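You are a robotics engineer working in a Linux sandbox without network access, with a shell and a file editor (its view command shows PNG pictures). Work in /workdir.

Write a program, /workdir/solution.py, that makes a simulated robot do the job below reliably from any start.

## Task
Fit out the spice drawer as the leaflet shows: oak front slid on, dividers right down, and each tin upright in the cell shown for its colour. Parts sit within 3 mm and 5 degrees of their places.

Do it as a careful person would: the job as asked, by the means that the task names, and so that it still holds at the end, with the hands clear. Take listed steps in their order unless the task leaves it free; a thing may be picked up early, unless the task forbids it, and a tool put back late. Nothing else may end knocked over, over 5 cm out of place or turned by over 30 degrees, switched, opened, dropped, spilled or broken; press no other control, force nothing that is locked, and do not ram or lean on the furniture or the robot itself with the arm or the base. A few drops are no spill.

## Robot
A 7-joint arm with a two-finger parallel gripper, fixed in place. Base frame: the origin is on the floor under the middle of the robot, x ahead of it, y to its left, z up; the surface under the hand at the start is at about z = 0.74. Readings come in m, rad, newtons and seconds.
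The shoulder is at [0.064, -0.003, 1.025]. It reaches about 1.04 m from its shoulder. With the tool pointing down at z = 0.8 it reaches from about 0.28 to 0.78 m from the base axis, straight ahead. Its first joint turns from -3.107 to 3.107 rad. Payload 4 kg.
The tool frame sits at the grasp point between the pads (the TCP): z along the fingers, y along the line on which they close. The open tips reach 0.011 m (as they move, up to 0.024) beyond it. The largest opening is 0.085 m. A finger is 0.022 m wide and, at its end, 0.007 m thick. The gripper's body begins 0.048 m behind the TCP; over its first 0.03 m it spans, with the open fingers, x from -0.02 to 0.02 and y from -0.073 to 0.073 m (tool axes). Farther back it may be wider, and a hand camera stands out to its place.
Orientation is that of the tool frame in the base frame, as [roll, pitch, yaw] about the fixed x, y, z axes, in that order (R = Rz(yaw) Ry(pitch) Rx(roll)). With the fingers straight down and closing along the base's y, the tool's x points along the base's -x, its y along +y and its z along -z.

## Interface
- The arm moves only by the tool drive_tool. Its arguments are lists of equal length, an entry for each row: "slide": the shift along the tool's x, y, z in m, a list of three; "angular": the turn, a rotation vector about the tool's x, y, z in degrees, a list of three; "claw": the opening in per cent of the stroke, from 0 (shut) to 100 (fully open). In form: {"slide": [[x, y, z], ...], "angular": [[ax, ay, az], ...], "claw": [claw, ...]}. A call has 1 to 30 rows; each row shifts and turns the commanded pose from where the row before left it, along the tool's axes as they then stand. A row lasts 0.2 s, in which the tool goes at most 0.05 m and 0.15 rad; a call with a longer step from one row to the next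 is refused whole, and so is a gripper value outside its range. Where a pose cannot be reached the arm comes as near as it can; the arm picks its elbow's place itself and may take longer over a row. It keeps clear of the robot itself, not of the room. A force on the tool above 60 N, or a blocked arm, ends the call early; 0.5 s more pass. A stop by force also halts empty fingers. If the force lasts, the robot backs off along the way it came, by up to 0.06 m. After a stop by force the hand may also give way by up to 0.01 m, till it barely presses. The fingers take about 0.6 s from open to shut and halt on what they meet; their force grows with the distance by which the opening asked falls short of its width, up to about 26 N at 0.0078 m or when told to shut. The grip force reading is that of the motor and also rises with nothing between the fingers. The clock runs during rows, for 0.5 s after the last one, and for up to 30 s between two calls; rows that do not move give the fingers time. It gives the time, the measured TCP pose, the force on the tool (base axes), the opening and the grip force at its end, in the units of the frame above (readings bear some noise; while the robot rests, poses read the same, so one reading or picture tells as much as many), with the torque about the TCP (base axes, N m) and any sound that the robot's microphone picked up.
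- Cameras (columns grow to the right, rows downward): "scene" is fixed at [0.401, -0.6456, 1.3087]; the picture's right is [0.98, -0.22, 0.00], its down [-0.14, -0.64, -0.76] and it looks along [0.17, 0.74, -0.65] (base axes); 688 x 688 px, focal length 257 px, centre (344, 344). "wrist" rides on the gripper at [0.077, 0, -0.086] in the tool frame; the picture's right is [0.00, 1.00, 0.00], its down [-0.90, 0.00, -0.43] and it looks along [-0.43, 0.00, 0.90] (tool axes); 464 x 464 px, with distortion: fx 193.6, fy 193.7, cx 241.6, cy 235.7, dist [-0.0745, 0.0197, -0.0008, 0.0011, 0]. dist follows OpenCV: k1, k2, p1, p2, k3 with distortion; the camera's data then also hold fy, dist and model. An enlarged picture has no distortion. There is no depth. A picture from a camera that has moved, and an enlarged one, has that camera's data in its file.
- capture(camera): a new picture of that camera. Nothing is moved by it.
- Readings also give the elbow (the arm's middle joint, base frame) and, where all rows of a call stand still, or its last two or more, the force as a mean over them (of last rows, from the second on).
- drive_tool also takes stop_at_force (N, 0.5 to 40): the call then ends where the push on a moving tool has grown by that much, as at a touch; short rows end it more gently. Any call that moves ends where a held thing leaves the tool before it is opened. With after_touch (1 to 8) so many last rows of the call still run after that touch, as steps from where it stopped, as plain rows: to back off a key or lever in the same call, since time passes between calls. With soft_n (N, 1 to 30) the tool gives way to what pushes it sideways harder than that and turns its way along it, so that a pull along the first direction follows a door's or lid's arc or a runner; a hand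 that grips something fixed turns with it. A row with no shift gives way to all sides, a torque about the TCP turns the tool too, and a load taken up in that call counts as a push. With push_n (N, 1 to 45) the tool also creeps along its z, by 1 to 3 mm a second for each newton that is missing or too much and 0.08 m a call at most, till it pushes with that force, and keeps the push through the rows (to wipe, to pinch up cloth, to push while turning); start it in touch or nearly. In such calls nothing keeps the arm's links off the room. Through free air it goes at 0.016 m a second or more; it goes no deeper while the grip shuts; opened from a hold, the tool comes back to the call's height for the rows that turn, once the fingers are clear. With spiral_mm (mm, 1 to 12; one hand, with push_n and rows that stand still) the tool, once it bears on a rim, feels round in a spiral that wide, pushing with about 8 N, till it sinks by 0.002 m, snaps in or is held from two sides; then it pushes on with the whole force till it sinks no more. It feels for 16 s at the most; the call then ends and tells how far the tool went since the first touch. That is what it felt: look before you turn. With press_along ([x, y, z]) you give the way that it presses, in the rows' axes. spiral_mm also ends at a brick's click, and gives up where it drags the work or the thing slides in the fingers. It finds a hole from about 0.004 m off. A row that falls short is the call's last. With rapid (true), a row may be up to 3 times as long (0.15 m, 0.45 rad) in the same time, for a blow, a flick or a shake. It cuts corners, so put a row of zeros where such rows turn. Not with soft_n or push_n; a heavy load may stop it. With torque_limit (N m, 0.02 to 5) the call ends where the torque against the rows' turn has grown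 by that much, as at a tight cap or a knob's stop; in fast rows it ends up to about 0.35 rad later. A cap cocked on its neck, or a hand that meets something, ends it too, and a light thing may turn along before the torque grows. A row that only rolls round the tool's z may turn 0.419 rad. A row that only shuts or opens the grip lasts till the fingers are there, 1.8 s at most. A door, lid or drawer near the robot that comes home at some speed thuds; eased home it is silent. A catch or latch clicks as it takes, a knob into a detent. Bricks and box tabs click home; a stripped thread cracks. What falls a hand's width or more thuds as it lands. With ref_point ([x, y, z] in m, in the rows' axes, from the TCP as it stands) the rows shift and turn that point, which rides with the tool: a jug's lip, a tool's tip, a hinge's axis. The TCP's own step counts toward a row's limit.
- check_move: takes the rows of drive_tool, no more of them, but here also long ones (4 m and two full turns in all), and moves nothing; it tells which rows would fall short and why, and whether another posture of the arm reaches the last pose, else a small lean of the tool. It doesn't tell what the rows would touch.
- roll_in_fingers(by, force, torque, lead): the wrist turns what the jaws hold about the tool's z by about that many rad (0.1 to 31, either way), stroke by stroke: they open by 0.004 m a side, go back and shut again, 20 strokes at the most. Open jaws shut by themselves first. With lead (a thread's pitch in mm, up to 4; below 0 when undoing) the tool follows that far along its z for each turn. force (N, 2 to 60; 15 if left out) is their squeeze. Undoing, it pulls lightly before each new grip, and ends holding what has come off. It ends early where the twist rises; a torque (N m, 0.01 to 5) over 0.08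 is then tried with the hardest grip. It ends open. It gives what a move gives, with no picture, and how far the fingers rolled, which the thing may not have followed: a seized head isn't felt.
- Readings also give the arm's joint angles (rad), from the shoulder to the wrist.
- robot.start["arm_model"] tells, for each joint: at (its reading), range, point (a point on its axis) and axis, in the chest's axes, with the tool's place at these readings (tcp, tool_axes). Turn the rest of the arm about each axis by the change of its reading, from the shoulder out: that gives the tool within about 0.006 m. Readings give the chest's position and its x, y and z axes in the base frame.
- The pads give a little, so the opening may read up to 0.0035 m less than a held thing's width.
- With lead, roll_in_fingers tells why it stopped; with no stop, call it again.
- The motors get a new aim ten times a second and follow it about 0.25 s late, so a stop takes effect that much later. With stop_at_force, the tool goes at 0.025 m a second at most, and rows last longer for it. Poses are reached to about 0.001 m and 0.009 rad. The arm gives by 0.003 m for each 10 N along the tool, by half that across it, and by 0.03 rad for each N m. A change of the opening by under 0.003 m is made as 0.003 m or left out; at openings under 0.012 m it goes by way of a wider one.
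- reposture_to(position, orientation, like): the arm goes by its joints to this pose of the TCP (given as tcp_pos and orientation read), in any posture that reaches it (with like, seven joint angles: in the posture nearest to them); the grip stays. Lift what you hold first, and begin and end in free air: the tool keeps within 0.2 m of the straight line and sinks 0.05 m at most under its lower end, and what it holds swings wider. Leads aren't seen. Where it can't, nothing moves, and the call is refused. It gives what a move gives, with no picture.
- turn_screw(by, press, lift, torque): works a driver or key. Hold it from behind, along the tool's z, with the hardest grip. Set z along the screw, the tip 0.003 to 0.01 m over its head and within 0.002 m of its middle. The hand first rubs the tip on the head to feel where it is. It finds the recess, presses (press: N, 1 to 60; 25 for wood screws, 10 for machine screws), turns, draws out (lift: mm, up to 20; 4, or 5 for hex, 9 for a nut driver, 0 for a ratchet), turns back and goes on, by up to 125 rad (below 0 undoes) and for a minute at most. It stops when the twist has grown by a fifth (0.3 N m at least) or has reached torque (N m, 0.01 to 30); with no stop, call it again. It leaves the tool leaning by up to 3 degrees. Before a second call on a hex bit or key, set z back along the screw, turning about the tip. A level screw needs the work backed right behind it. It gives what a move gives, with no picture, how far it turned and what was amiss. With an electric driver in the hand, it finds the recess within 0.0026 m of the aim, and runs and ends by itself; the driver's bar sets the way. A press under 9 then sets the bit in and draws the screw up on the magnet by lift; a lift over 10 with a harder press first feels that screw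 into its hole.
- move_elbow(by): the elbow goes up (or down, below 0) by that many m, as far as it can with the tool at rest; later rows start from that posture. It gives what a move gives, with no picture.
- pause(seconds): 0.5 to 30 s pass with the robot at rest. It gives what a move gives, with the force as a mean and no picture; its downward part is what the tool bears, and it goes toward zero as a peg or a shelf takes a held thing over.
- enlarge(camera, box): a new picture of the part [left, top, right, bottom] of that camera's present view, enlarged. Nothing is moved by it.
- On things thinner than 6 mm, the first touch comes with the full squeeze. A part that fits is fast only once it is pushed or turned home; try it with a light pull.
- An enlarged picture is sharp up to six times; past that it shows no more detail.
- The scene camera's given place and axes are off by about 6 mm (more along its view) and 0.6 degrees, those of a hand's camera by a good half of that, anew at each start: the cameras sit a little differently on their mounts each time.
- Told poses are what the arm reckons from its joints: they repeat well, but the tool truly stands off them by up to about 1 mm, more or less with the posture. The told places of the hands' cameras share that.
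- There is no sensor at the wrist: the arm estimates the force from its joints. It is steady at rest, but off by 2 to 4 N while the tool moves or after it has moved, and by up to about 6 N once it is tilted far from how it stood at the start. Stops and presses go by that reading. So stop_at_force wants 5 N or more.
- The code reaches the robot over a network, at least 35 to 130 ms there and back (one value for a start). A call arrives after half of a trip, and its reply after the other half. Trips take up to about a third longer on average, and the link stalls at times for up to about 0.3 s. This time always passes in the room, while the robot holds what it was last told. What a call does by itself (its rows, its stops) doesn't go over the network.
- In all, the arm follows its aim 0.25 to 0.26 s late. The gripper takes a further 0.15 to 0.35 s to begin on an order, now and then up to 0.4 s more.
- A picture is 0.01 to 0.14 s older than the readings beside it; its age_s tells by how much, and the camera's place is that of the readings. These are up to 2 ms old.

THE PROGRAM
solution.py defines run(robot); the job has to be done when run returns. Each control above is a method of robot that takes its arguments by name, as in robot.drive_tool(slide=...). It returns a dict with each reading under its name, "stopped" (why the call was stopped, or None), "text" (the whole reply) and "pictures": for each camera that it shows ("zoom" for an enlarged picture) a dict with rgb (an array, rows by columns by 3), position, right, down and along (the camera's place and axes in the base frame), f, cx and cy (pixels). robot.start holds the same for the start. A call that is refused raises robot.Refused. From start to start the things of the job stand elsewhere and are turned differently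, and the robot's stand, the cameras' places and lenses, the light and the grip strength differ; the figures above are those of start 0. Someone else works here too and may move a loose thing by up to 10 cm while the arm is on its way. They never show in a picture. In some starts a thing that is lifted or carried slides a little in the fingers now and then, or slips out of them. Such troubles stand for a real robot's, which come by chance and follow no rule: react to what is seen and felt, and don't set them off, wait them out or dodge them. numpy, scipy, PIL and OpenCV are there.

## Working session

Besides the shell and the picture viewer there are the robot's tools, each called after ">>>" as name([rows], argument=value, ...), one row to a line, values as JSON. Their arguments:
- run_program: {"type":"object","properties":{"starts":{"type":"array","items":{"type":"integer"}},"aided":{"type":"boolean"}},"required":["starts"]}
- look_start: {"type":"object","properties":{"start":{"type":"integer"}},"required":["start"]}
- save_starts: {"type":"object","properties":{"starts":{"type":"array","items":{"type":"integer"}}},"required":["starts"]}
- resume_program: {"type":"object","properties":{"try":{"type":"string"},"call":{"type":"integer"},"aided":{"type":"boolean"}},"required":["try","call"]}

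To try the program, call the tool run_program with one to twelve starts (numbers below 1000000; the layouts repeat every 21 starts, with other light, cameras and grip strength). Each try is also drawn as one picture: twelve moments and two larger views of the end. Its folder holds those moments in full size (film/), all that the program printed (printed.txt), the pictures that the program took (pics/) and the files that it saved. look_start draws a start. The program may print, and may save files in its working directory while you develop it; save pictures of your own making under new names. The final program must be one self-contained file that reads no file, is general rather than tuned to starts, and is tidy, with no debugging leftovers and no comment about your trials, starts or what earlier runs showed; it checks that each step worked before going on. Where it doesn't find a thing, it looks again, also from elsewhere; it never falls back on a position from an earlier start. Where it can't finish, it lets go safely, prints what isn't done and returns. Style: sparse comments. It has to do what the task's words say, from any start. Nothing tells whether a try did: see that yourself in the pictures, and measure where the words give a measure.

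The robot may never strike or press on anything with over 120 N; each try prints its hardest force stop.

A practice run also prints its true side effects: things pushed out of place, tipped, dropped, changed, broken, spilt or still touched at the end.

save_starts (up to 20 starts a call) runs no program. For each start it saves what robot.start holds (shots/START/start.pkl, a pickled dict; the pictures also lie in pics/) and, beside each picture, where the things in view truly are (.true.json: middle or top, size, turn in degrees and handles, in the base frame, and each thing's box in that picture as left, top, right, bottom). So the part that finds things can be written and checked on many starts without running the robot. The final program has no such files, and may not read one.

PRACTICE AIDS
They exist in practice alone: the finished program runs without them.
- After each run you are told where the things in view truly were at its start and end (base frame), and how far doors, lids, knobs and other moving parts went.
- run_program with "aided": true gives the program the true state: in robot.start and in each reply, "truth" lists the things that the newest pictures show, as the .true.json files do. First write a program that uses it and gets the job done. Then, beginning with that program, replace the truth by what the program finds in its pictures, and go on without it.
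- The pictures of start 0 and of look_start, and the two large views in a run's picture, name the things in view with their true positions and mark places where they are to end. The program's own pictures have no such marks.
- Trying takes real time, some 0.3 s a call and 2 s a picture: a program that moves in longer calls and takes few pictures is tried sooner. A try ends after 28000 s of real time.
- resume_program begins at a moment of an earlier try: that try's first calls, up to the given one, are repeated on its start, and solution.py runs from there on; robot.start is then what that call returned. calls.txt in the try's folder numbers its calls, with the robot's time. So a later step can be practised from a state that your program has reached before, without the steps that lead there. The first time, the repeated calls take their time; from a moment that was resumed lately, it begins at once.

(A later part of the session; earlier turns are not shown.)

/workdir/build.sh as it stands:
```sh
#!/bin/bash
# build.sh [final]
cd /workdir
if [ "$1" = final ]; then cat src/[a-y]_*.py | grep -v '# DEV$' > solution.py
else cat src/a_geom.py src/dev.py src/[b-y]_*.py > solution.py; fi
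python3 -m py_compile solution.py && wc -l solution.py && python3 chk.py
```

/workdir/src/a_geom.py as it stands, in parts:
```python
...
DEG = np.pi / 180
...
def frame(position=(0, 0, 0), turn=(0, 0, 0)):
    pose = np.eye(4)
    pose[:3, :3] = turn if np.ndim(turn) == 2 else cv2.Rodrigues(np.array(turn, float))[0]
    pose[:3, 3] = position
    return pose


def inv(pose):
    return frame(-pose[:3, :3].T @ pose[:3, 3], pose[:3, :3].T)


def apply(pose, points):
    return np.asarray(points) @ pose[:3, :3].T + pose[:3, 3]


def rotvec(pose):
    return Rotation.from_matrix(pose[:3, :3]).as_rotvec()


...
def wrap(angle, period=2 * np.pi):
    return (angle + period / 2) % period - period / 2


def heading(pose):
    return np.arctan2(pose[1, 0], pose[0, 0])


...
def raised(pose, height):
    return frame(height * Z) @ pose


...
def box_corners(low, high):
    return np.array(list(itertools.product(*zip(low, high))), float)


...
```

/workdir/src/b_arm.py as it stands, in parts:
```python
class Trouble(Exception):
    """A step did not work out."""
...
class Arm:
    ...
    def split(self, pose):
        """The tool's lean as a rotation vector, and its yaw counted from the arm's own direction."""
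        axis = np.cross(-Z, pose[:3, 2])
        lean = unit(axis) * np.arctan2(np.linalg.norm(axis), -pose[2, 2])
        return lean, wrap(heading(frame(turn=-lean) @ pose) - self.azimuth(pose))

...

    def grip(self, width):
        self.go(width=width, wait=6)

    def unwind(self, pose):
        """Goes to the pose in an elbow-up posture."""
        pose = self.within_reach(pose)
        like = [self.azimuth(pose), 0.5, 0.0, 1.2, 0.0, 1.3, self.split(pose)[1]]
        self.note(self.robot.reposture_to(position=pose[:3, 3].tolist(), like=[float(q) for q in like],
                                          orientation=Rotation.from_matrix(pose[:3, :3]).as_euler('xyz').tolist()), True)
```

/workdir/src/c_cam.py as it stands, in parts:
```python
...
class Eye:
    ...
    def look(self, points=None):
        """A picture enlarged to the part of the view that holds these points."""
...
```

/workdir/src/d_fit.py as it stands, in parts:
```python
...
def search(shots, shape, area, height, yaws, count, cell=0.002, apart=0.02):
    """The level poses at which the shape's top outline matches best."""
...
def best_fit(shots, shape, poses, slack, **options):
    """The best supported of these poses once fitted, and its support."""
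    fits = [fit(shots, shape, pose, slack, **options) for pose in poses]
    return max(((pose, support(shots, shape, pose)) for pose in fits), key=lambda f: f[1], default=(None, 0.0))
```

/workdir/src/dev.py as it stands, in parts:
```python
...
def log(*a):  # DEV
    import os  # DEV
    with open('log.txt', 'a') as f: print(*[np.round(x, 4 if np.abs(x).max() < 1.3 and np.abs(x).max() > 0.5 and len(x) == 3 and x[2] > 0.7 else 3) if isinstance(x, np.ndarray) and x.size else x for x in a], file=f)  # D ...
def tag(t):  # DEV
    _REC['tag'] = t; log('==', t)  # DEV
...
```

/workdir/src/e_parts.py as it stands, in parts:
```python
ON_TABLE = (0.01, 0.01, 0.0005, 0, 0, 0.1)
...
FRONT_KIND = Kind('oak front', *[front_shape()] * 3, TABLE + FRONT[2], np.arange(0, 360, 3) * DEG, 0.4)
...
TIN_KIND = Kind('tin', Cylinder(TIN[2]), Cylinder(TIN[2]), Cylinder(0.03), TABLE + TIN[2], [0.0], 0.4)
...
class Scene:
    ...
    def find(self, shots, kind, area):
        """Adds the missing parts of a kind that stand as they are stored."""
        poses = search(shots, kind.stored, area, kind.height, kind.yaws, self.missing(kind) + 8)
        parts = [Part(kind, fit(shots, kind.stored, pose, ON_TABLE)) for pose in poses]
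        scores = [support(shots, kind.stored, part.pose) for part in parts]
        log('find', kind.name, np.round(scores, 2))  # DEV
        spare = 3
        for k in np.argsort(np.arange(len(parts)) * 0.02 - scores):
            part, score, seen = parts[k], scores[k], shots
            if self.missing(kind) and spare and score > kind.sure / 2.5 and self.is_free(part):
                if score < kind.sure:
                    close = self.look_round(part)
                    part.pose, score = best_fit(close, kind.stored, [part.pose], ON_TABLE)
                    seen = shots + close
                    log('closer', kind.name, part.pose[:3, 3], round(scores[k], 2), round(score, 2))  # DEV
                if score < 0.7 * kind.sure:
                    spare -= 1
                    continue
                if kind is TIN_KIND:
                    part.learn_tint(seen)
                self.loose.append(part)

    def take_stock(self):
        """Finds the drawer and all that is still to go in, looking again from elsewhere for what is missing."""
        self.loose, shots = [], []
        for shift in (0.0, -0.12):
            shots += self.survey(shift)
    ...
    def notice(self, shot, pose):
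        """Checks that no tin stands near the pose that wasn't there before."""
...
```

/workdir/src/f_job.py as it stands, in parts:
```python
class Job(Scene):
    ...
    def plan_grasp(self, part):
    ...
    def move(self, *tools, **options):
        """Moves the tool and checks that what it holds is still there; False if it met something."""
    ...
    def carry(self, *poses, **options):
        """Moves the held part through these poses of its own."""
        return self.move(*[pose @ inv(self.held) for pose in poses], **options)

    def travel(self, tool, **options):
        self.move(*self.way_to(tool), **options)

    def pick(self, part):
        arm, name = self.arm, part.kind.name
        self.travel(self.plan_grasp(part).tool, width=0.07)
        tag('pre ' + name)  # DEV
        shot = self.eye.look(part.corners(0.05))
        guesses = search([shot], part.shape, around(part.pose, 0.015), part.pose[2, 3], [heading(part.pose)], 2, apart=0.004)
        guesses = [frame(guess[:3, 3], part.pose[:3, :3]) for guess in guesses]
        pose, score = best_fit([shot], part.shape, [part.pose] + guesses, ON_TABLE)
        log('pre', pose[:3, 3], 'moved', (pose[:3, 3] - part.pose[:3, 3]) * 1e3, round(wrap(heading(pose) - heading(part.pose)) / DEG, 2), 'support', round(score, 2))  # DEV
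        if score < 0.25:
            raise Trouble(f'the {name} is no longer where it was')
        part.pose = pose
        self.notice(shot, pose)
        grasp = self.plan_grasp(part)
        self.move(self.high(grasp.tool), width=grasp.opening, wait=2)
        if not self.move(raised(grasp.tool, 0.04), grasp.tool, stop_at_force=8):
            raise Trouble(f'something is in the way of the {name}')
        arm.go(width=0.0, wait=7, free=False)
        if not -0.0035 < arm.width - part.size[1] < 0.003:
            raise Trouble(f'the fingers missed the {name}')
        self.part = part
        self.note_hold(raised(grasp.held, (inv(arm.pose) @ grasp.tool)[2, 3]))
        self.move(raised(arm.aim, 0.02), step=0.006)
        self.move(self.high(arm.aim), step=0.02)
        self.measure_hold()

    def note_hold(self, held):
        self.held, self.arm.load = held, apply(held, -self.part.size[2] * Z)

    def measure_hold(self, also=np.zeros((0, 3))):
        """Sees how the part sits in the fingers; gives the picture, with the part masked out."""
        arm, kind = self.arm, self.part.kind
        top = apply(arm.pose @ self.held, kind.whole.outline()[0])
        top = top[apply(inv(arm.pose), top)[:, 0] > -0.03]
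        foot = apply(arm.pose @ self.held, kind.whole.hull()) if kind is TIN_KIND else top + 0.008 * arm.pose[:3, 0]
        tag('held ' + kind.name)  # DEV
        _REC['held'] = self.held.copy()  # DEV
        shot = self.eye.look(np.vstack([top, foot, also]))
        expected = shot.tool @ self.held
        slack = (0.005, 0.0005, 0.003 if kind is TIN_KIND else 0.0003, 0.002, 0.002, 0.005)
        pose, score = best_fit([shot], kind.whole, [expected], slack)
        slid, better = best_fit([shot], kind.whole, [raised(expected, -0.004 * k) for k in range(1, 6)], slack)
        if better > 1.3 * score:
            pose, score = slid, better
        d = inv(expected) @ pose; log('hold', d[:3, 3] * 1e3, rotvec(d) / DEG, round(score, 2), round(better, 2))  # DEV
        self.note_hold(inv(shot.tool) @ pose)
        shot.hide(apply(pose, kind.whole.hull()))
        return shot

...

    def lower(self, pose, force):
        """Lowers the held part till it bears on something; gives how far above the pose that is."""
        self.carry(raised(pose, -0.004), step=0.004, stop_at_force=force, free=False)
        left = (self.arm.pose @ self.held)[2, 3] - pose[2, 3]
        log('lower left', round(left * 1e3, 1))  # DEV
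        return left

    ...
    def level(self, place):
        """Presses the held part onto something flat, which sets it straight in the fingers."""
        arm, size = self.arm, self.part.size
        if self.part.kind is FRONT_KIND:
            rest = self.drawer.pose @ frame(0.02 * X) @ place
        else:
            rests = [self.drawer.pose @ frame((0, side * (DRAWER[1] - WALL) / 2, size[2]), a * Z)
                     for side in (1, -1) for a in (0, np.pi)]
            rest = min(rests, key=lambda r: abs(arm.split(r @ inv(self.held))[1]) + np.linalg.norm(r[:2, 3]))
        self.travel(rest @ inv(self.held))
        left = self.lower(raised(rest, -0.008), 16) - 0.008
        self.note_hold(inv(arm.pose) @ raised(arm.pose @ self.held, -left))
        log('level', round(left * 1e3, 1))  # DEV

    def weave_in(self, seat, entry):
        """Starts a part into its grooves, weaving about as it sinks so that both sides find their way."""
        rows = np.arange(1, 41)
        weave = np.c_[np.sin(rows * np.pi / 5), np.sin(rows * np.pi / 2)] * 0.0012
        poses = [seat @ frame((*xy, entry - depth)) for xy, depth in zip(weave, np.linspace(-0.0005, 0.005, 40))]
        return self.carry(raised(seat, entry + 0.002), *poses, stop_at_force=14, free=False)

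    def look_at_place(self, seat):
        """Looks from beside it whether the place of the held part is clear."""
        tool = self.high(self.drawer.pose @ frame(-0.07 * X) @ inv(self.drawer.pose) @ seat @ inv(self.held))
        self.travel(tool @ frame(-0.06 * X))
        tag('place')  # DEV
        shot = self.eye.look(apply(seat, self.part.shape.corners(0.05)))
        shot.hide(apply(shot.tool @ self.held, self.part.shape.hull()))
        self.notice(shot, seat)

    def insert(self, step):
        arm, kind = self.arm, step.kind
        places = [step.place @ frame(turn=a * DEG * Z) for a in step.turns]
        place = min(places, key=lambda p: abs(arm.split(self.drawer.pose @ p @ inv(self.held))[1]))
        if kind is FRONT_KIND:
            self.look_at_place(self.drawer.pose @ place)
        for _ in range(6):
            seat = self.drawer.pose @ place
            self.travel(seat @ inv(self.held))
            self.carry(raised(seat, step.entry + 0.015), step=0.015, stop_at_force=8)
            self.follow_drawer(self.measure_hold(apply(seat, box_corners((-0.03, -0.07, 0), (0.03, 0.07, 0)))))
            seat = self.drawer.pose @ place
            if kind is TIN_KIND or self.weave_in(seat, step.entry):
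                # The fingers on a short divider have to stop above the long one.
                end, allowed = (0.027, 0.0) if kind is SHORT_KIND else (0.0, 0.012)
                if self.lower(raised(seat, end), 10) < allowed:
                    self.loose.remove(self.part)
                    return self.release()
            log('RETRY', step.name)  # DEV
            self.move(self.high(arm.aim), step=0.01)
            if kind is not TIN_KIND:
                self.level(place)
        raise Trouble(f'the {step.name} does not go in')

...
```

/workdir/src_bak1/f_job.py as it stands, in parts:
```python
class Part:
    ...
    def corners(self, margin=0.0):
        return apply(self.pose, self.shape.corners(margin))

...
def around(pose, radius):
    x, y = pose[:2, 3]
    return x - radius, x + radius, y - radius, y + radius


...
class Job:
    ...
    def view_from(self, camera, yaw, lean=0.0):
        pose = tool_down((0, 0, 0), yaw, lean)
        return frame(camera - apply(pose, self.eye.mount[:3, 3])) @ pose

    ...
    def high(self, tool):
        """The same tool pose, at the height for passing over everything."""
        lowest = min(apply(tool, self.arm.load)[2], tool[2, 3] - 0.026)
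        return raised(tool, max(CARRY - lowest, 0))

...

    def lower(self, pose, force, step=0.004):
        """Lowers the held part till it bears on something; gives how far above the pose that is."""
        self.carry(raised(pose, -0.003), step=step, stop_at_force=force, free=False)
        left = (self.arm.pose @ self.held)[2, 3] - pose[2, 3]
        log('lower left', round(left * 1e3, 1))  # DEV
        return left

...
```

```bash
cd /workdir && python3 - <<'E'
s=open('src/f_job.py').read()
a=s.index("        self.travel(self.plan_grasp(part).tool, width=0.07)"); b=s.index("        grasp = self.plan_grasp(part)\n        self.move(self.high(grasp.tool)")
s=s[:a]+'''        tool = self.plan_grasp(part).tool
        if part.kind is not TIN_KIND:
            # From over its middle, both ends of a board show as clean outlines.
            tool = self.view_from(part.pose[:3, 3] + 0.18 * Z, heading(tool))
        self.travel(tool, width=0.08)
        tag('pre ' + name)  # DEV
        shot = self.eye.look(part.corners(0.015))
        guesses = search([shot], part.shape, around(part.pose, 0.012), part.pose[2, 3], [heading(part.pose)], 2, 0.001, 0.003)
        guesses = [frame(guess[:3, 3], part.pose[:3, :3]) for guess in guesses]
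        pose, score = best_fit([shot], part.shape, [part.pose] + guesses, ON_TABLE)
        log('pre', pose[:3, 3], 'moved', (pose[:3, 3] - part.pose[:3, 3]) * 1e3, round(wrap(heading(pose) - heading(part.pose)) / DEG, 2), 'support', round(score, 2))  # DEV
        if score < 0.25:
            raise Trouble(f'the {name} is no longer where it was')
        part.pose = pose
        tag('wide')  # DEV
        self.notice(self.eye.look(apply(frame(pose[:3, 3]), box_corners((-0.1, -0.1, 0), (0.1, 0.1, 0)))), pose)
'''+s[b:]
a=s.index("        slack = (0.005, 0.0005, 0.003 if"); b=s.index("        self.note_hold(inv(shot.tool) @ pose)")
s=s[:a]+'''        if kind is TIN_KIND:
            guesses = [raised(expected, -slid) for slid in np.arange(0, 0.021, 0.004)]
            pose, score = best_fit([shot], kind.whole, guesses, (0.005, 0.0005, 0.002, 0.002, 0.002, 0.005))
        else:
            pose, score = best_fit([shot], kind.whole, [expected], (0.003, 0.0005, 0.0003, 0.002, 0.002, 0.005),
                                   reaches=(0.002, 0.001, 0.001))
        d = inv(expected) @ pose; log('hold', d[:3, 3] * 1e3, rotvec(d) / DEG, round(score, 2))  # DEV
'''+s[b:]
s=s.replace("left = self.lower(raised(rest, -0.008), 16) - 0.008","left = self.lower(raised(rest, -0.012), 9, 0.002) - 0.012")
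s=s.replace("        self.travel(rest @ inv(self.held))\n","        self.travel(rest @ inv(self.held))\n        self.carry(raised(rest, 0.02), stop_at_force=8)\n")
s=s.replace("def lower(self, pose, force):","def lower(self, pose, force, step=0.004):").replace("step=0.004, stop_at_force=force","step=step, stop_at_force=force")
a=s.index("    def weave_in("); b=s.index("    def look_at_place")
s=s[:a]+'''    def weave_in(self, seat, step):
        """Starts a part into its grooves, weaving about as it sinks so that both sides find their way."""
        rows = np.arange(1, 58)
        weave = np.c_[np.sin(rows * np.pi / 5), np.sin(rows * np.pi / 2)] * 0.0012
        way = np.c_[weave, step.entry - np.linspace(-0.0025, 0.005, len(rows))]
        # The front keeps off the drawer till it is past the rim.
        off = -0.002 * Y * (step.kind is FRONT_KIND)
        way = [off + (step.entry + 0.008) * Z, off + way[0] * Z] + list(way + np.outer(np.clip(1 - rows / 12, 0, 1), off))
        return self.carry(*[seat @ frame(point) for point in way], stop_at_force=12, free=False)

'''+s[b:]
s=s.replace("self.weave_in(seat, step.entry)","self.weave_in(seat, step)")
s=s.replace("end, allowed = (0.027, 0.0) if","end, allowed = (0.027, -0.001) if")
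s=s.replace("        for _ in range(6):\n            seat","        for _ in range(4):\n            seat")
open('src/f_job.py','w').write(s)
s=open('src/b_arm.py').read()
a=s.index("    def grip("); b=s.index("    def unwind")
open('src/b_arm.py','w').write(s[:a]+s[b:])
E
cat > res.py <<'E'
"""short report of a run's logs"""
import sys,re,glob
for run in sys.argv[1:]:
    L=open(run+'/log.txt').read().split('\n')
    g=lambda k:[l for l in L if l.startswith(k)]
    num=lambda l:[float(x) for x in re.findall(r'-?\d+\.\d*(?:e-?\d+)?',l)]
    t=[l for l in L if l.startswith('   go')][-1].split()[1]
    print(run[5:],'t',t,'| press',' '.join(l.split()[-1] for l in g('press')),'| retry',[l[6:] for l in g('RETRY')])
    print('   off',' '.join('%.1f'%((num(l)[-3]**2+num(l)[-2]**2)**.5) for l in g('inspect')),'| min sup pre %.2f hold %.2f dr %.2f insp %.2f'%tuple(min([num(l)[-1] for l in g(k)] or [9]) for k in('pre','hold','drawer now','inspect')),'margin',min([num(l)[-1] for l in g('choose')] or [0]),'closer',len(g('closer')))
    for l in g('TROUBLE')+g('noticed'): print('   ',l[:150])
E
./build.sh
```

```text
1178 solution.py
unused: []
```

>>> run_program(starts=[1,3,4,7], aided=false)

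```text
start 1: the program ran to its end; ended at 724 s after 379 calls; force stops 0; side effects: none; picture: runs/017_start1/film.png
truly, at the start (base frame, m): oak drawer front middle [0.721, -0.293, 0.786], turned -35.0 degrees; long divider middle [0.786, 0.022, 0.767], turned -95.0 degrees; short divider middle [0.703, -0.046, 0.767], turned -95.0 degrees; short divider middle [0.718, 0.105, 0.767], turned -95.0 degrees; short divider middle [0.741, -0.05, 0.767], turned -95.0 degrees; short divider middle [0.755, 0.102, 0.767], turned -95.0 degrees; cinnamon tin middle [0.639, 0.317, 0.782], turned -157.0 degrees; paprika tin middle [0.412, 0.111, 0.782], turned 94.0 degrees; turmeric tin middle [0.403, -0.364, 0.782], turned -152.0 degrees; thyme tin middle [0.698, 0.233, 0.782], turned -60.0 degrees; cloves tin middle [0.517, 0.221, 0.782], turned -60.0 degrees; ginger tin middle [0.703, -0.161, 0.782], turned -151.0 degrees; poppy seeds tin middle [0.768, 0.318, 0.782], turned -139.0 degrees; mace tin middle [0.613, 0.213, 0.782], turned -81.0 degrees; nutmeg tin middle [0.551, -0.28, 0.782], turned -40.0 degrees; juniper tin middle [0.44, -0.218, 0.782], turned -62.0 degrees
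truly, at the end (base frame, m): oak drawer front middle [0.572, -0.174, 0.787], turned -90.0 degrees; long divider middle [0.573, -0.006, 0.769], turned 90.0 degrees; short divider middle [0.572, -0.036, 0.769], turned 180.0 degrees; short divider middle [0.574, 0.084, 0.769], turned 180.0 degrees; short divider middle [0.572, -0.096, 0.769], turned 179.0 degrees; short divider middle [0.573, 0.024, 0.769], turned 180.0 degrees; cinnamon tin middle [0.604, 0.114, 0.789], turned -141.0 degrees; paprika tin middle [0.604, 0.055, 0.789], turned 121.0 degrees; turmeric tin middle [0.604, -0.006, 0.789], turned -150.0 degrees; thyme tin middle [0.603, -0.066, 0.789], turned -126.0 degrees; cloves tin middle [0.603, -0.127, 0.789], turned -131.0 degrees; ginger tin middle [0.544, 0.113, 0.789], turned -92.0 degrees; poppy seeds tin middle [0.545, 0.055, 0.789], turned -118.0 degrees; mace tin middle [0.544, -0.006, 0.789], turned -148.0 degrees; nutmeg tin middle [0.543, -0.067, 0.789], turned -56.0 degrees; juniper tin middle [0.543, -0.125, 0.789], turned -77.0 degrees
The drawer is fitted out.

start 3: the program ran to its end; ended at 973 s after 502 calls; force stops 0; side effects: none; picture: runs/017_start3/film.png
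truly, at the start (base frame, m): oak drawer front middle [0.753, -0.296, 0.786], turned 37.0 degrees; long divider middle [0.766, 0.046, 0.767], turned -94.0 degrees; short divider middle [0.685, -0.025, 0.767], turned -94.0 degrees; short divider middle [0.695, 0.127, 0.767], turned -94.0 degrees; short divider middle [0.723, -0.027, 0.767], turned -94.0 degrees; short divider middle [0.733, 0.125, 0.767], turned -94.0 degrees; cinnamon tin middle [0.608, 0.315, 0.782], turned -124.0 degrees; paprika tin middle [0.538, 0.207, 0.782], turned -90.0 degrees; turmeric tin middle [0.429, -0.255, 0.782], turned -84.0 degrees; thyme tin middle [0.702, 0.233, 0.782], turned -74.0 degrees; cloves tin middle [0.464, 0.339, 0.782], turned -37.0 degrees; ginger tin middle [0.615, -0.239, 0.782], turned -102.0 degrees; poppy seeds tin middle [0.684, 0.316, 0.782], turned -94.0 degrees; mace tin middle [0.624, 0.22, 0.782], turned -92.0 degrees; nutmeg tin middle [0.603, -0.366, 0.782], turned -94.0 degrees; juniper tin middle [0.509, -0.293, 0.782], turned -33.0 degrees
truly, at the end (base frame, m): oak drawer front middle [0.567, -0.177, 0.787], turned -90.0 degrees; long divider middle [0.568, -0.01, 0.769], turned 90.0 degrees; short divider middle [0.568, 0.08, 0.769], turned 180.0 degrees; short divider middle [0.567, -0.04, 0.769], turned 180.0 degrees; short divider middle [0.568, 0.02, 0.769], turned 180.0 degrees; short divider middle [0.568, -0.1, 0.769], turned 180.0 degrees; cinnamon tin middle [0.599, 0.11, 0.789], turned -107.0 degrees; paprika tin middle [0.541, 0.182, 0.788], turned -95.0 degrees; turmeric tin middle [0.429, -0.255, 0.782], turned -84.0 degrees; thyme tin middle [0.702, 0.233, 0.782], turned -74.0 degrees; cloves tin middle [0.464, 0.339, 0.782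], turned -37.0 degrees; ginger tin middle [0.615, -0.239, 0.782], turned -102.0 degrees; poppy seeds tin middle [0.684, 0.316, 0.782], turned -94.0 degrees; mace tin middle [0.624, 0.22, 0.782], turned -92.0 degrees; nutmeg tin middle [0.603, -0.366, 0.782], turned -94.0 degrees; juniper tin middle [0.509, -0.293, 0.782], turned -33.0 degrees
cinnamon tin: the tin slipped out of the fingers
paprika tin: the tin slipped out of the fingers
paprika tin: the paprika tin is not to be found
paprika tin: the paprika tin is not to be found
paprika tin: the paprika tin is not to be found
paprika tin: the paprika tin is not to be found
paprika tin: the paprika tin is not to be found
Not done: paprika tin, turmeric tin, thyme tin, cloves tin, ginger tin, poppy seed tin, mace tin, nutmeg tin, juniper tin

start 4: the program ran to its end; ended at 807 s after 433 calls; force stops 0; side effects: none; picture: runs/017_start4/film.png
truly, at the start (base frame, m): oak drawer front middle [0.739, -0.37, 0.786], turned -16.0 degrees; long divider middle [0.768, -0.081, 0.767], turned -91.0 degrees; short divider middle [0.691, -0.156, 0.767], turned -91.0 degrees; short divider middle [0.693, -0.004, 0.767], turned -91.0 degrees; short divider middle [0.729, -0.157, 0.767], turned -91.0 degrees; short divider middle [0.731, -0.005, 0.767], turned -91.0 degrees; cinnamon tin middle [0.687, 0.218, 0.782], turned -113.0 degrees; paprika tin middle [0.571, 0.102, 0.782], turned -134.0 degrees; turmeric tin middle [0.494, -0.435, 0.782], turned 55.0 degrees; thyme tin middle [0.753, 0.119, 0.782], turned -48.0 degrees; cloves tin middle [0.601, 0.215, 0.782], turned -58.0 degrees; ginger tin middle [0.631, -0.339, 0.782], turned -132.0 degrees; poppy seeds tin middle [0.767,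 0.205, 0.782], turned -15.0 degrees; mace tin middle [0.667, 0.129, 0.782], turned -70.0 degrees; nutmeg tin middle [0.595, -0.436, 0.782], turned -50.0 degrees; juniper tin middle [0.504, -0.352, 0.782], turned -145.0 degrees
truly, at the end (base frame, m): oak drawer front middle [0.573, -0.27, 0.787], turned -90.0 degrees; long divider middle [0.574, -0.103, 0.769], turned 90.0 degrees; short divider middle [0.574, -0.133, 0.769], turned 180.0 degrees; short divider middle [0.574, -0.193, 0.769], turned 180.0 degrees; short divider middle [0.574, -0.073, 0.769], turned 180.0 degrees; short divider middle [0.574, -0.013, 0.769], turned 180.0 degrees; cinnamon tin middle [0.605, 0.017, 0.789], turned -88.0 degrees; paprika tin middle [0.605, -0.043, 0.789], turned 125.0 degrees; turmeric tin middle [0.605, -0.103, 0.789], turned 54.0 degrees; thyme tin middle [0.605, -0.163, 0.789], turned -93.0 degrees; cloves tin middle [0.604, -0.224, 0.789], turned -126.0 degrees; ginger tin middle [0.545, 0.017, 0.789], turned -41.0 degrees; poppy seeds tin middle [0.545, -0.043, 0.789], turned -72.0 degrees; mace tin middle [0.544, -0.103, 0.789], turned -126.0 degrees; nutmeg tin middle [0.545, -0.163, 0.789], turned -54.0 degrees; juniper tin middle [0.544, -0.223, 0.789], turned -152.0 degrees
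thyme tin: the tin is no longer where it was
The drawer is fitted out.

start 7: the program ran to its end; ended at 648 s after 345 calls; force stops 0; side effects: none; picture: runs/017_start7/film.png
truly, at the start (base frame, m): oak drawer front middle [0.698, -0.365, 0.786], turned 13.0 degrees; long divider middle [0.793, -0.048, 0.767], turned -91.0 degrees; short divider middle [0.716, -0.122, 0.767], turned -91.0 degrees; short divider middle [0.719, 0.03, 0.767], turned -91.0 degrees; short divider middle [0.754, -0.123, 0.767], turned -91.0 degrees; short divider middle [0.757, 0.029, 0.767], turned -91.0 degrees; cinnamon tin middle [0.614, 0.286, 0.782], turned -131.0 degrees; paprika tin middle [0.52, 0.169, 0.782], turned -74.0 degrees; turmeric tin middle [0.43, -0.26, 0.782], turned -96.0 degrees; thyme tin middle [0.708, 0.159, 0.782], turned -66.0 degrees; cloves tin middle [0.431, 0.187, 0.782], turned 85.0 degrees; ginger tin middle [0.628, -0.302, 0.782], turned -100.0 degrees; poppy seeds tin middle [0.71, 0.257, 0.782], turned -122.0 degrees; mace tin middle [0.62, 0.165, 0.782], turned -84.0 degrees; nutmeg tin middle [0.484, -0.418, 0.782], turned 26.0 degrees; juniper tin middle [0.506, -0.302, 0.782], turned -27.0 degrees
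truly, at the end (base frame, m): oak drawer front middle [0.569, -0.222, 0.787], turned -90.0 degrees; long divider middle [0.569, -0.055, 0.769], turned 90.0 degrees; short divider middle [0.569, -0.145, 0.769], turned -180.0 degrees; short divider middle [0.569, -0.085, 0.769], turned -180.0 degrees; short divider middle [0.569, 0.035, 0.769], turned -180.0 degrees; short divider middle [0.569, -0.025, 0.769], turned -180.0 degrees; cinnamon tin middle [0.599, 0.066, 0.789], turned -113.0 degrees; paprika tin middle [0.599, 0.006, 0.789], turned -50.0 degrees; turmeric tin middle [0.6, -0.054, 0.789], turned -106.0 degrees; thyme tin middle [0.599, -0.114, 0.789], turned -125.0 degrees; cloves tin middle [0.599, -0.174, 0.789], turned 13.0 degrees; ginger tin middle [0.539, 0.066, 0.789], turned -27.0 degrees; poppy seeds tin middle [0.539, 0.006, 0.789], turned -99.0 degrees; mace tin middle [0.54, -0.054, 0.789], turned -146.0 degrees; nutmeg tin middle [0.539, -0.115, 0.789], turned 25.0 degrees; juniper tin middle [0.539, -0.175, 0.789], turned -38.0 degrees
The drawer is fitted out.
```

```bash
cd /workdir && python3 res.py runs/017*; grep -v '   shot' runs/017_start3/log.txt > o1.txt; grep -B7 -A3 'TROUBLE.*slipped' o1.txt | cut -c1-220; grep -B8 'TROUBLE.*no longer' runs/017_start4/log.txt | cut -c1-170; grep '^closer' runs/017_start3/log.txt | head -5
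```

```text
017_start1 t 724.1 | press 1.1 -0.8 -0.7 -0.7 -0.9 -0.9 | retry ['long divider', 'short divider 2']
   off 1.5 0.3 0.5 0.4 0.0 0.2 1.7 0.6 1.8 0.8 1.3 1.0 1.5 1.9 1.1 1.3 1.2 1.1 2.1 1.5 | min sup pre -0.90 hold 0.42 dr 0.44 insp 0.42 margin 4.4 closer 0
017_start3 t 973.3 | press -0.3 -2.1 -2.2 -1.9 -2.4 -2.2 | retry []
   off 1.2 0.8 0.1 0.3 0.3 0.5 0.4 | min sup pre -2.40 hold 0.16 dr 0.56 insp 0.45 margin 4.3 closer 16
    TROUBLE 367.1 the tin slipped out of the fingers
    TROUBLE 434.4 the tin slipped out of the fingers
    TROUBLE 535.5 the paprika tin is not to be found
    TROUBLE 643.8 the paprika tin is not to be found
    TROUBLE 748.8 the paprika tin is not to be found
    TROUBLE 854.7 the paprika tin is not to be found
    TROUBLE 966.0 the paprika tin is not to be found
017_start4 t 806.7 | press 1.5 -0.4 -0.5 -0.4 -0.2 -0.4 | retry []
   off 0.7 1.4 2.2 0.3 0.5 0.1 2.2 1.0 2.3 1.9 1.8 2.0 1.4 1.6 1.0 0.7 1.0 3.4 2.9 2.3 1.8 1.7 1.0 1.4 1.6 1.3 | min sup pre -0.50 hold 0.47 dr 0.42 insp 0.46 margin 5.4 closer 0
    TROUBLE 493.4 the tin is no longer where it was
017_start7 t 647.8 | press 1.4 -0.6 -0.3 -0.5 -0.3 -0.4 | retry []
   off 1.6 0.7 0.8 0.8 0.4 0.2 1.0 1.1 1.2 0.6 0.3 0.8 1.5 0.7 1.3 0.6 1.5 0.4 | min sup pre -0.60 hold 0.49 dr 0.40 insp 0.39 margin 3.7 closer 0
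== wide
grasp tin 0.0 [0.6083 0.3138 0.8195] yaw 30 lean [ 0.  0. -0.] 0.072
   go 358.9 [0.6083 0.3138 0.874 ] miss [0.406 0.416 0.1  ] [-0.023 -0.229  0.389] F [1.1 0.  0.9] w 0.072  
   go 361.7 [0.6083 0.3138 0.8195] miss [-0.094  0.916  0.05 ] [-0.091 -0.172 -0.126] F [0.5 0.7 1. ] w 0.072  
   go 364.3 [0.6083 0.3139 0.8195] miss [0.118 0.801 0.543] [-0.08  -0.15  -0.111] F [0.6 0.9 1. ] w 0.0476  
   go 365.7 [0.6083 0.3139 0.8395] miss [0.318 0.301 0.343] [-0.08  -0.15  -0.111] F [1.4 1.  0.2] w 0.0476  
   go 367.1 [0.6083 0.3139 0.9296] miss [  0.678  -0.737 -22.336] [-0.07   0.04  -0.097] F [1.4 0.3 0.3] w 0.0192  stopped in row 4: the held thing left the tool; the commanded pose is now the measured one
TROUBLE 367.1 the tin slipped out of the fingers
   go 369.1 [0.609  0.3132 0.9073] miss [0.  0.3 0. ] [0. 0. 0.] F [1.4 0.2 0.4] w 0.0328  
   go 370.1 [0.609  0.3132 0.9073] miss [-0.1  0.3  0. ] [-0. -0.  0.] F [1.3 0.3 0.4] w 0.0328  
   go 371.9 [0.6089 0.3135 0.9073] miss [ 0.1 -0.1  0. ] [-0.  0. -0.] F [1.3 0.3 0.5] w 0.0852  
--
== wide
grasp tin 0.0 [0.5378 0.206  0.8194] yaw 23 lean [ 0.  0. -0.] 0.072
   go 426.4 [0.5378 0.206  0.874 ] miss [-0.506  0.007 -1.   ] [ 0.034 -0.115 -0.284] F [ 0.9  1.4 -0.1] w 0.0724  
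   go 429.2 [0.5378 0.206  0.8194] miss [-0.406  0.207 -1.117] [ 0.034 -0.115 -0.398] F [ 2.6 -0.4  0.1] w 0.0724  
   go 431.6 [0.5378 0.206  0.8193] miss [-0.355  0.181 -0.677] [ 0.03  -0.1   -0.005] F [ 1.7 -0.3  0. ] w 0.0476  
   go 433.0 [0.5378 0.206  0.8393] miss [-0.255  0.281 -0.177] [ 0.03  -0.1   -0.005] F [ 1.1  0.7 -0.1] w 0.0476  
   go 434.4 [0.5377 0.2061 0.9283] miss [ -0.424  -0.054 -19.165] [-0.031  0.084  0.053] F [1.4 0.3 0.5] w 0.0  stopped in row 5: the held thing left the tool; the commanded pose is now the measured one
TROUBLE 434.4 the tin slipped out of the fingers
   go 436.4 [0.5373 0.206  0.9091] miss [0.  0.2 0.3] [ 0.     0.    -0.057] F [1.4 0.2 0.2] w 0.014  
   go 437.4 [0.5373 0.206  0.9091] miss [0.  0.2 0.3] [ 0.     0.    -0.057] F [1.2 0.1 0.3] w 0.014  
   go 439.2 [0.5373 0.2062 0.9094] miss [ 0.  -0.1  0. ] [-0.  0. -0.] F [1.4 0.  0.1] w 0.0852  
inspect turmeric tin [1.397 0.034] 0.68
choose thyme tin margin 9.9
grasp tin 0.0 [0.7539 0.119  0.819 ] yaw 10 lean [-0.  0.  0.] 0.072
grasp tin 0.0 [0.7539 0.119  0.819 ] yaw 10 lean [-0.  0.  0.] 0.072
   go 493.4 [0.7539 0.119  0.874 ] miss [ 0.346 -0.295  0.5  ] [-0.32  -0.     0.047] F [-1.4  0.5  2.5] w 0.0804  
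== pre tin
   shot 63 pre tin
pre [0.7585 0.1062 0.8249] moved [  4.618 -12.831   0.004] 0.0 support 0.05
TROUBLE 493.4 the tin is no longer where it was
closer short divider [0.7336 0.1233 0.7897] 0.58 0.75
closer tin [ 0.5997 -0.6104  0.825 ] 0.26 0.05
closer tin [ 0.6216 -0.6045  0.825 ] 0.23 0.09
closer tin [0.5439 0.1613 0.825 ] 0.18 0.1
closer tin [ 0.6218 -0.6042  0.8251] 0.23 0.08
```

View /workdir/runs/017_start3/film.png

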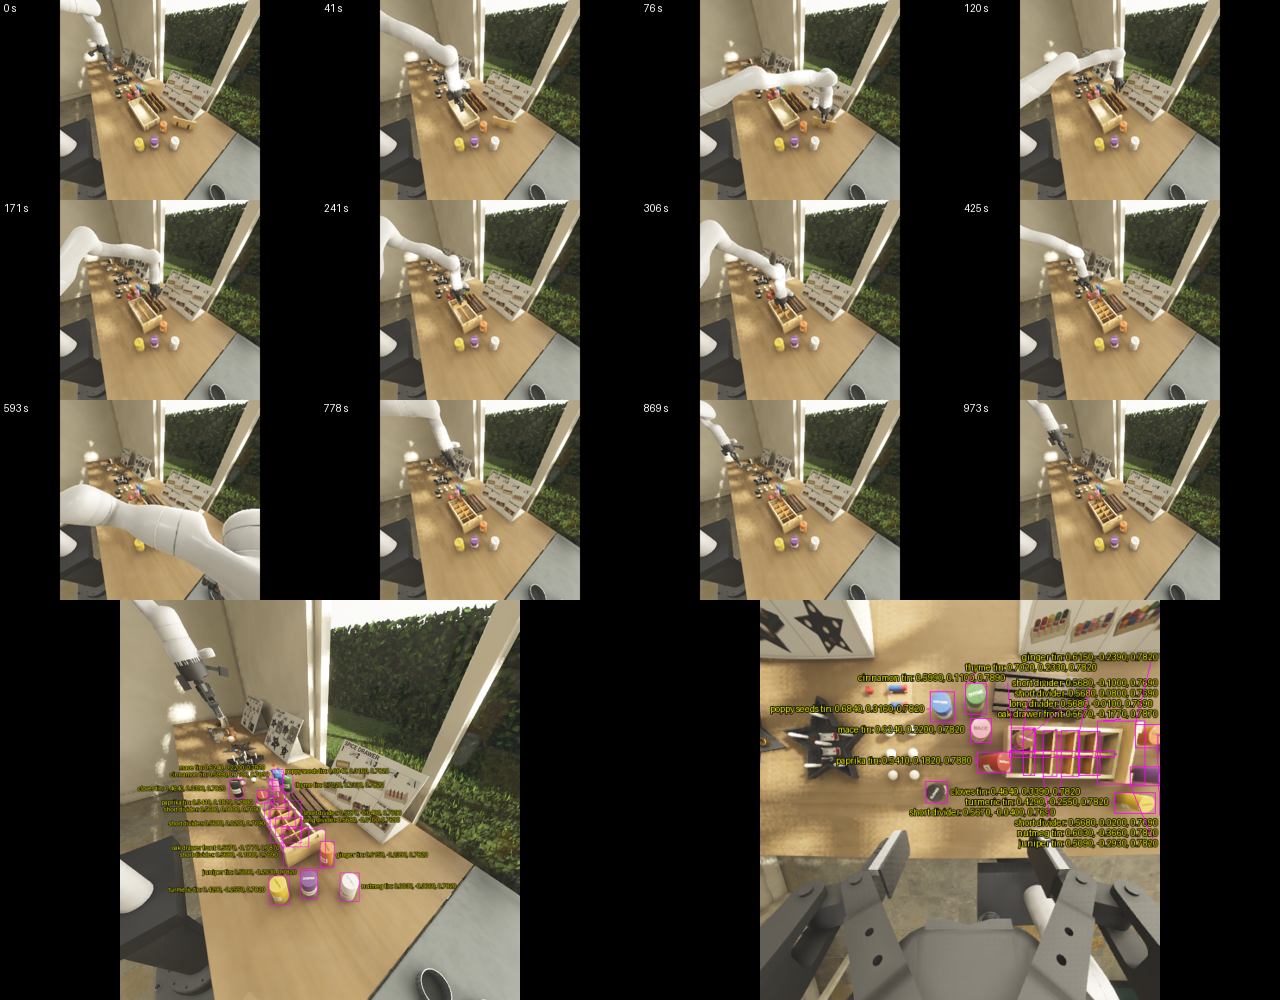

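```bash
cd /workdir && sed -i "s/for k in('pre','hold'/for k in('pre ','hold'/" res.py; for r in 4 1; do grep '^inspect.*tin' runs/017_start$r/log.txt | awk '{printf "%s ", $0; if (NR%2==0) print ""}' | sed 's/inspect //g; s/ tin//g'; echo; done; grep -B3 '^hold.* 0.16' runs/017_start3/log.txt; grep -A14 'inspect ginger' runs/017_start4/log.txt | head -16 | cut -c1-160;  grep '   shot' runs/017_start3/log.txt | sed -n '44,72p' | tr '\n' ';' | sed 's/   shot//g'
```

```text
cinnamon [1.778 1.248] 0.6 cinnamon [1.005 0.266] 0.64 
paprika [2.258 0.069] 0.78 paprika [ 1.919 -0.312] 0.78 
paprika [1.761 0.433] 0.8 turmeric [ 1.778 -0.887] 0.65 
turmeric [1.397 0.034] 0.68 thyme [ 1.64  -0.163] 0.54 
thyme [0.814 0.637] 0.46 cloves [ 0.643 -0.299] 0.47 
ginger [0.884 0.395] 0.79 poppy seed [ 3.307 -0.678] 0.81 
poppy seed [2.86  0.093] 0.79 poppy seed [ 2.165 -0.841] 0.8 
mace [ 1.757 -0.155] 0.67 mace [1.656 0.49 ] 0.66 
mace [ 0.892 -0.379] 0.72 nutmeg [ 1.216 -0.616] 0.64 
juniper [1.569 0.102] 0.64 juniper [ 1.263 -0.079] 0.66 

cinnamon [1.403 1.036] 0.54 cinnamon [0.531 0.184] 0.59 
paprika [1.037 1.438] 0.76 paprika [0.238 0.713] 0.77 
turmeric [ 1.265 -0.123] 0.63 thyme [0.967 0.111] 0.63 
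cloves [ 1.457 -0.219] 0.48 ginger [1.848 0.377] 0.67 
ginger [ 0.704 -0.892] 0.72 poppy seed [1.222 0.38 ] 0.76 
mace [ 1.15 -0.16] 0.67 nutmeg [ 0.587 -0.876] 0.71 
juniper [ 2.048 -0.207] 0.66 juniper [1.227 0.809] 0.66 

   go 87.3 [ 0.5691 -0.1774  0.8992] miss [ 0.285 -0.126  0.466] [ 0.049  0.093 -0.302] F [-0.2  1.4 -1.2] w 0.0179  
== held oak front
   shot 20 held oak front
hold [ 0.316 -0.043 -0.005] [-0.     0.001 -0.01 ] 0.16
inspect ginger tin [0.884 0.395] 0.79
choose poppy seed tin margin 10.4
grasp tin 0.14 [0.7665 0.2053 0.8204] yaw 16 lean [ 2.232 -7.682  0.   ] 0.072
grasp tin 0.14 [0.7665 0.2053 0.8204] yaw 16 lean [ 2.232 -7.682  0.   ] 0.072
   go 624.5 [0.7665 0.2053 0.8754] miss [-1.0374  1.2291  0.7635] [-0.204 -0.093 -0.016] F [-1.6 -0.9  3.5] w 0.0804  
== pre tin
   shot 88 pre tin
pre [0.7681 0.2055 0.8249] moved [ 0.063 -0.188  0.022] -0.0 support 0.69
== wide
   shot 89 wide
grasp tin 0.14 [0.7666 0.2051 0.8204] yaw 16 lean [ 2.23  -7.683  0.   ] 0.072
   go 626.1 [0.7666 0.2051 0.8754] miss [-0.3    0.717 -0.037] [ 0.046  0.021 -0.088] F [-1.9  1.4  2.8] w 0.0724  
   go 628.9 [0.7666 0.2051 0.8204] miss [-0.7    0.217 -0.531] [ 0.046  0.021 -0.088] F [-0.4  0.8  4.2] w 0.0724  
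   go 631.3 [0.7665 0.2051 0.8203] miss [-0.46   0.073  0.275] [ 0.037  0.017 -0.07 ] F [-0.5  0.7  3.2] w 0.0476  
   go 632.7 [0.7665 0.2051 0.8403] miss [-0.76   0.373  0.175] [ 0.037  0.017 -0.07 ] F [-2.1  1.1  1.4] w 0.0473  
 44 held short divider; 45 held short divider; 46 after short divider 4; 47 pre tin; 48 wide; 49 survey; 50 survey; 51 survey; 52 survey; 53 survey; 54 survey; 55 survey; 56 survey; 57 pre tin; 58 wide; 59 held tin; 60 held tin; 61 after cinnamon tin; 62 pre tin; 63 wide; 64 survey; 65 survey; 66 survey; 67 survey; 68 survey; 69 survey; 70 survey; 71 survey; 72 round tin;
```

```bash
cd /workdir && for r in 4 7; do grep '^drawer \|^hold\|^lower\|^inspect' runs/017_start$r/log.txt | head -38 | cut -c1-110 | sed 's/drawer now/dr/' | paste -sd' ' | sed 's/inspect/\n   inspect/g; s/  */ /g' | cut -c1-330; echo; done
```

```text
drawer far [ 0.5695 -0.1062 0.7975] 0.37 drawer [ 0.569 -0.1096 0.7975] -89.98336723627145 [0.66, 0.78, 0.73, 0.82] cal [ 2.662 1.857 -7.677] [-0.06 hold [-1.403 -0.314 -0.014] [-0.001 0.007 -0.106] 0.47 hold [-0.075 -0.017 -0.008] [0. 0.004 0.01 ] 0.55 dr [ 0.268 0.075 -0. ] [-0. -0. 0.049] 0.69 lower left 0.5 dr [-2.194 0.706 
 inspect oak front [ 0.322 -0.568] 0.46 hold [-0.303 -0.311 0.003] [ 0. 0. -0.072] 0.62 hold [ 0.863 -0.028 -0.004] [-0. 0.001 0.026] 0.54 dr [ 0.035 -0.027 0. ] [0. 0. 0.081] 0.76 lower left 1.4 dr [-1.919 1.783 -0. ] [-0. 0. -0.115] 0.72 
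 inspect long divider [ 0.087 -1.413] 0.56 hold [-0.674 -0.31 0.001] [-0. 0. -0.073] 0.65 hold [-0.104 -0.163 -0.006] [-0. 0.001 -0.037] 0.64 dr [ 0.338 0.069 -0. ] [ 0. -0. -0.074] 0.63 lower left -1.2 dr [-0.88 1.091 -0. ] [ 0. -0. -0.289] 0.66 
 inspect short divider 1 [-2.174 0.009] 0.58 hold [-0.724 -0.373 -0.004] [-0. -0.001 -0.086] 0.77 hold [-0.042 -0.078 -0.006] [-0. 0.001 -0.015] 0.61 dr [-0.308 -0.005 -0. ] [-0. -0. 0.029] 0.64 lower left -2.3 dr [-0.619 0.265 -0. ] [-0. -0. -0.055] 0.66 
 inspect short divider 2 [ 0.254 -0.136] 0.59 hold [-0.019 -0.356 -0.005] [-0. 0.003 -0.083] 0.74 hold [ 0.031 -0.007 0.001] [0. 0.001 0.006] 0.56 dr [ 0.105 0.151 -0. ] [0. 0. 0.015] 0.67 lower left -2.5 dr [-0.695 0.554 -0. ] [-0. 0. -0.153] 0.65 
 inspect short divider 3 [-0.485 0.167] 0.59 hold [-0.573 -0.309 -0. ] [-0. 0.002 -0.07 ] 0.65 hold [-0.036 -0.033 0.002] [ 0. -0. -0.002] 0.66 dr [ 0.112 0.379 -0. ] [-0. 0. -0.059] 0.42 lower left -3.2 dr [-0.681 0.542 -0. ] [-0. 0. 0.122] 0.7 
 inspect short divider 4 [-0.089 0.03 ] 0.6

drawer far [ 0.5688 -0.0618 0.7973] 0.6 drawer [ 0.5682 -0.059 0.7974] -89.94088024518324 [0.68, 0.77, 0.68, 0.66] cal [-2.96 0.235 -0.972] [-0.09 hold [-1.666 -0.308 -0.007] [ 0.001 -0.003 -0.104] 0.49 hold [-0.002 -0.002 0.017] [-0. -0.01 -0.017] 0.49 dr [0.314 0.002 0. ] [-0. -0. 0.015] 0.58 lower left 0.6 dr [-2.215 -0.048 0
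 inspect oak front [-0.085 -1.625] 0.39 hold [ 0.142 -0.305 0.015] [-0. -0.001 -0.061] 0.64 hold [-0.24 0.062 -0.009] [0. 0.002 0.04 ] 0.61 dr [-0.076 0.212 -0. ] [0. 0. 0.002] 0.73 lower left -0.9 dr [-0.526 0.597 -0. ] [ 0. 0. -0.118] 0.72 
 inspect long divider [ 0.048 -0.655] 0.63 hold [-0.16 -0.304 0.006] [-0. -0.001 -0.068] 0.76 hold [-0.173 -0.121 -0.001] [ 0. -0.003 -0.027] 0.71 dr [ 0.082 0.104 -0. ] [-0. -0. 0.016] 0.65 lower left -2.0 dr [-0.384 0.178 -0. ] [-0. -0. -0.027] 0.67 
 inspect short divider 1 [-0.822 0.115] 0.66 hold [-0.926 -0.363 0.006] [-0. 0.001 -0.081] 0.78 hold [-0.03 -0.024 0.002] [-0. 0. -0.003] 0.67 dr [-0.196 -0.233 -0. ] [-0. -0. 0.02] 0.56 lower left -1.5 dr [-1.121 0.037 -0. ] [-0. -0. 0.002] 0.61 
 inspect short divider 2 [0.849 0.022] 0.75 hold [-0.554 -0.357 0.007] [-0. -0.001 -0.085] 0.67 hold [ 0.007 -0.035 -0. ] [ 0. -0. -0.005] 0.6 dr [ 0.023 0.063 -0. ] [-0. -0. 0.028] 0.54 lower left -2.2 dr [-0.225 -0.348 -0. ] [-0. -0. 0.048] 0.63 
 inspect short divider 3 [0.365 0.161] 0.72 hold [-0.779 -0.348 0.004] [-0. 0.002 -0.079] 0.71 hold [-0.218 -0.066 -0.001] [ 0. -0.001 -0.016] 0.75 dr [-0.237 0.203 -0. ] [-0. 0. 0.056] 0.57 lower left -2.8 dr [-0.341 -0.06 -0. ] [-0. -0. 0.01] 0.57 
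 inspect short divider 4 [ 0.039 -0.154] 0.72
```

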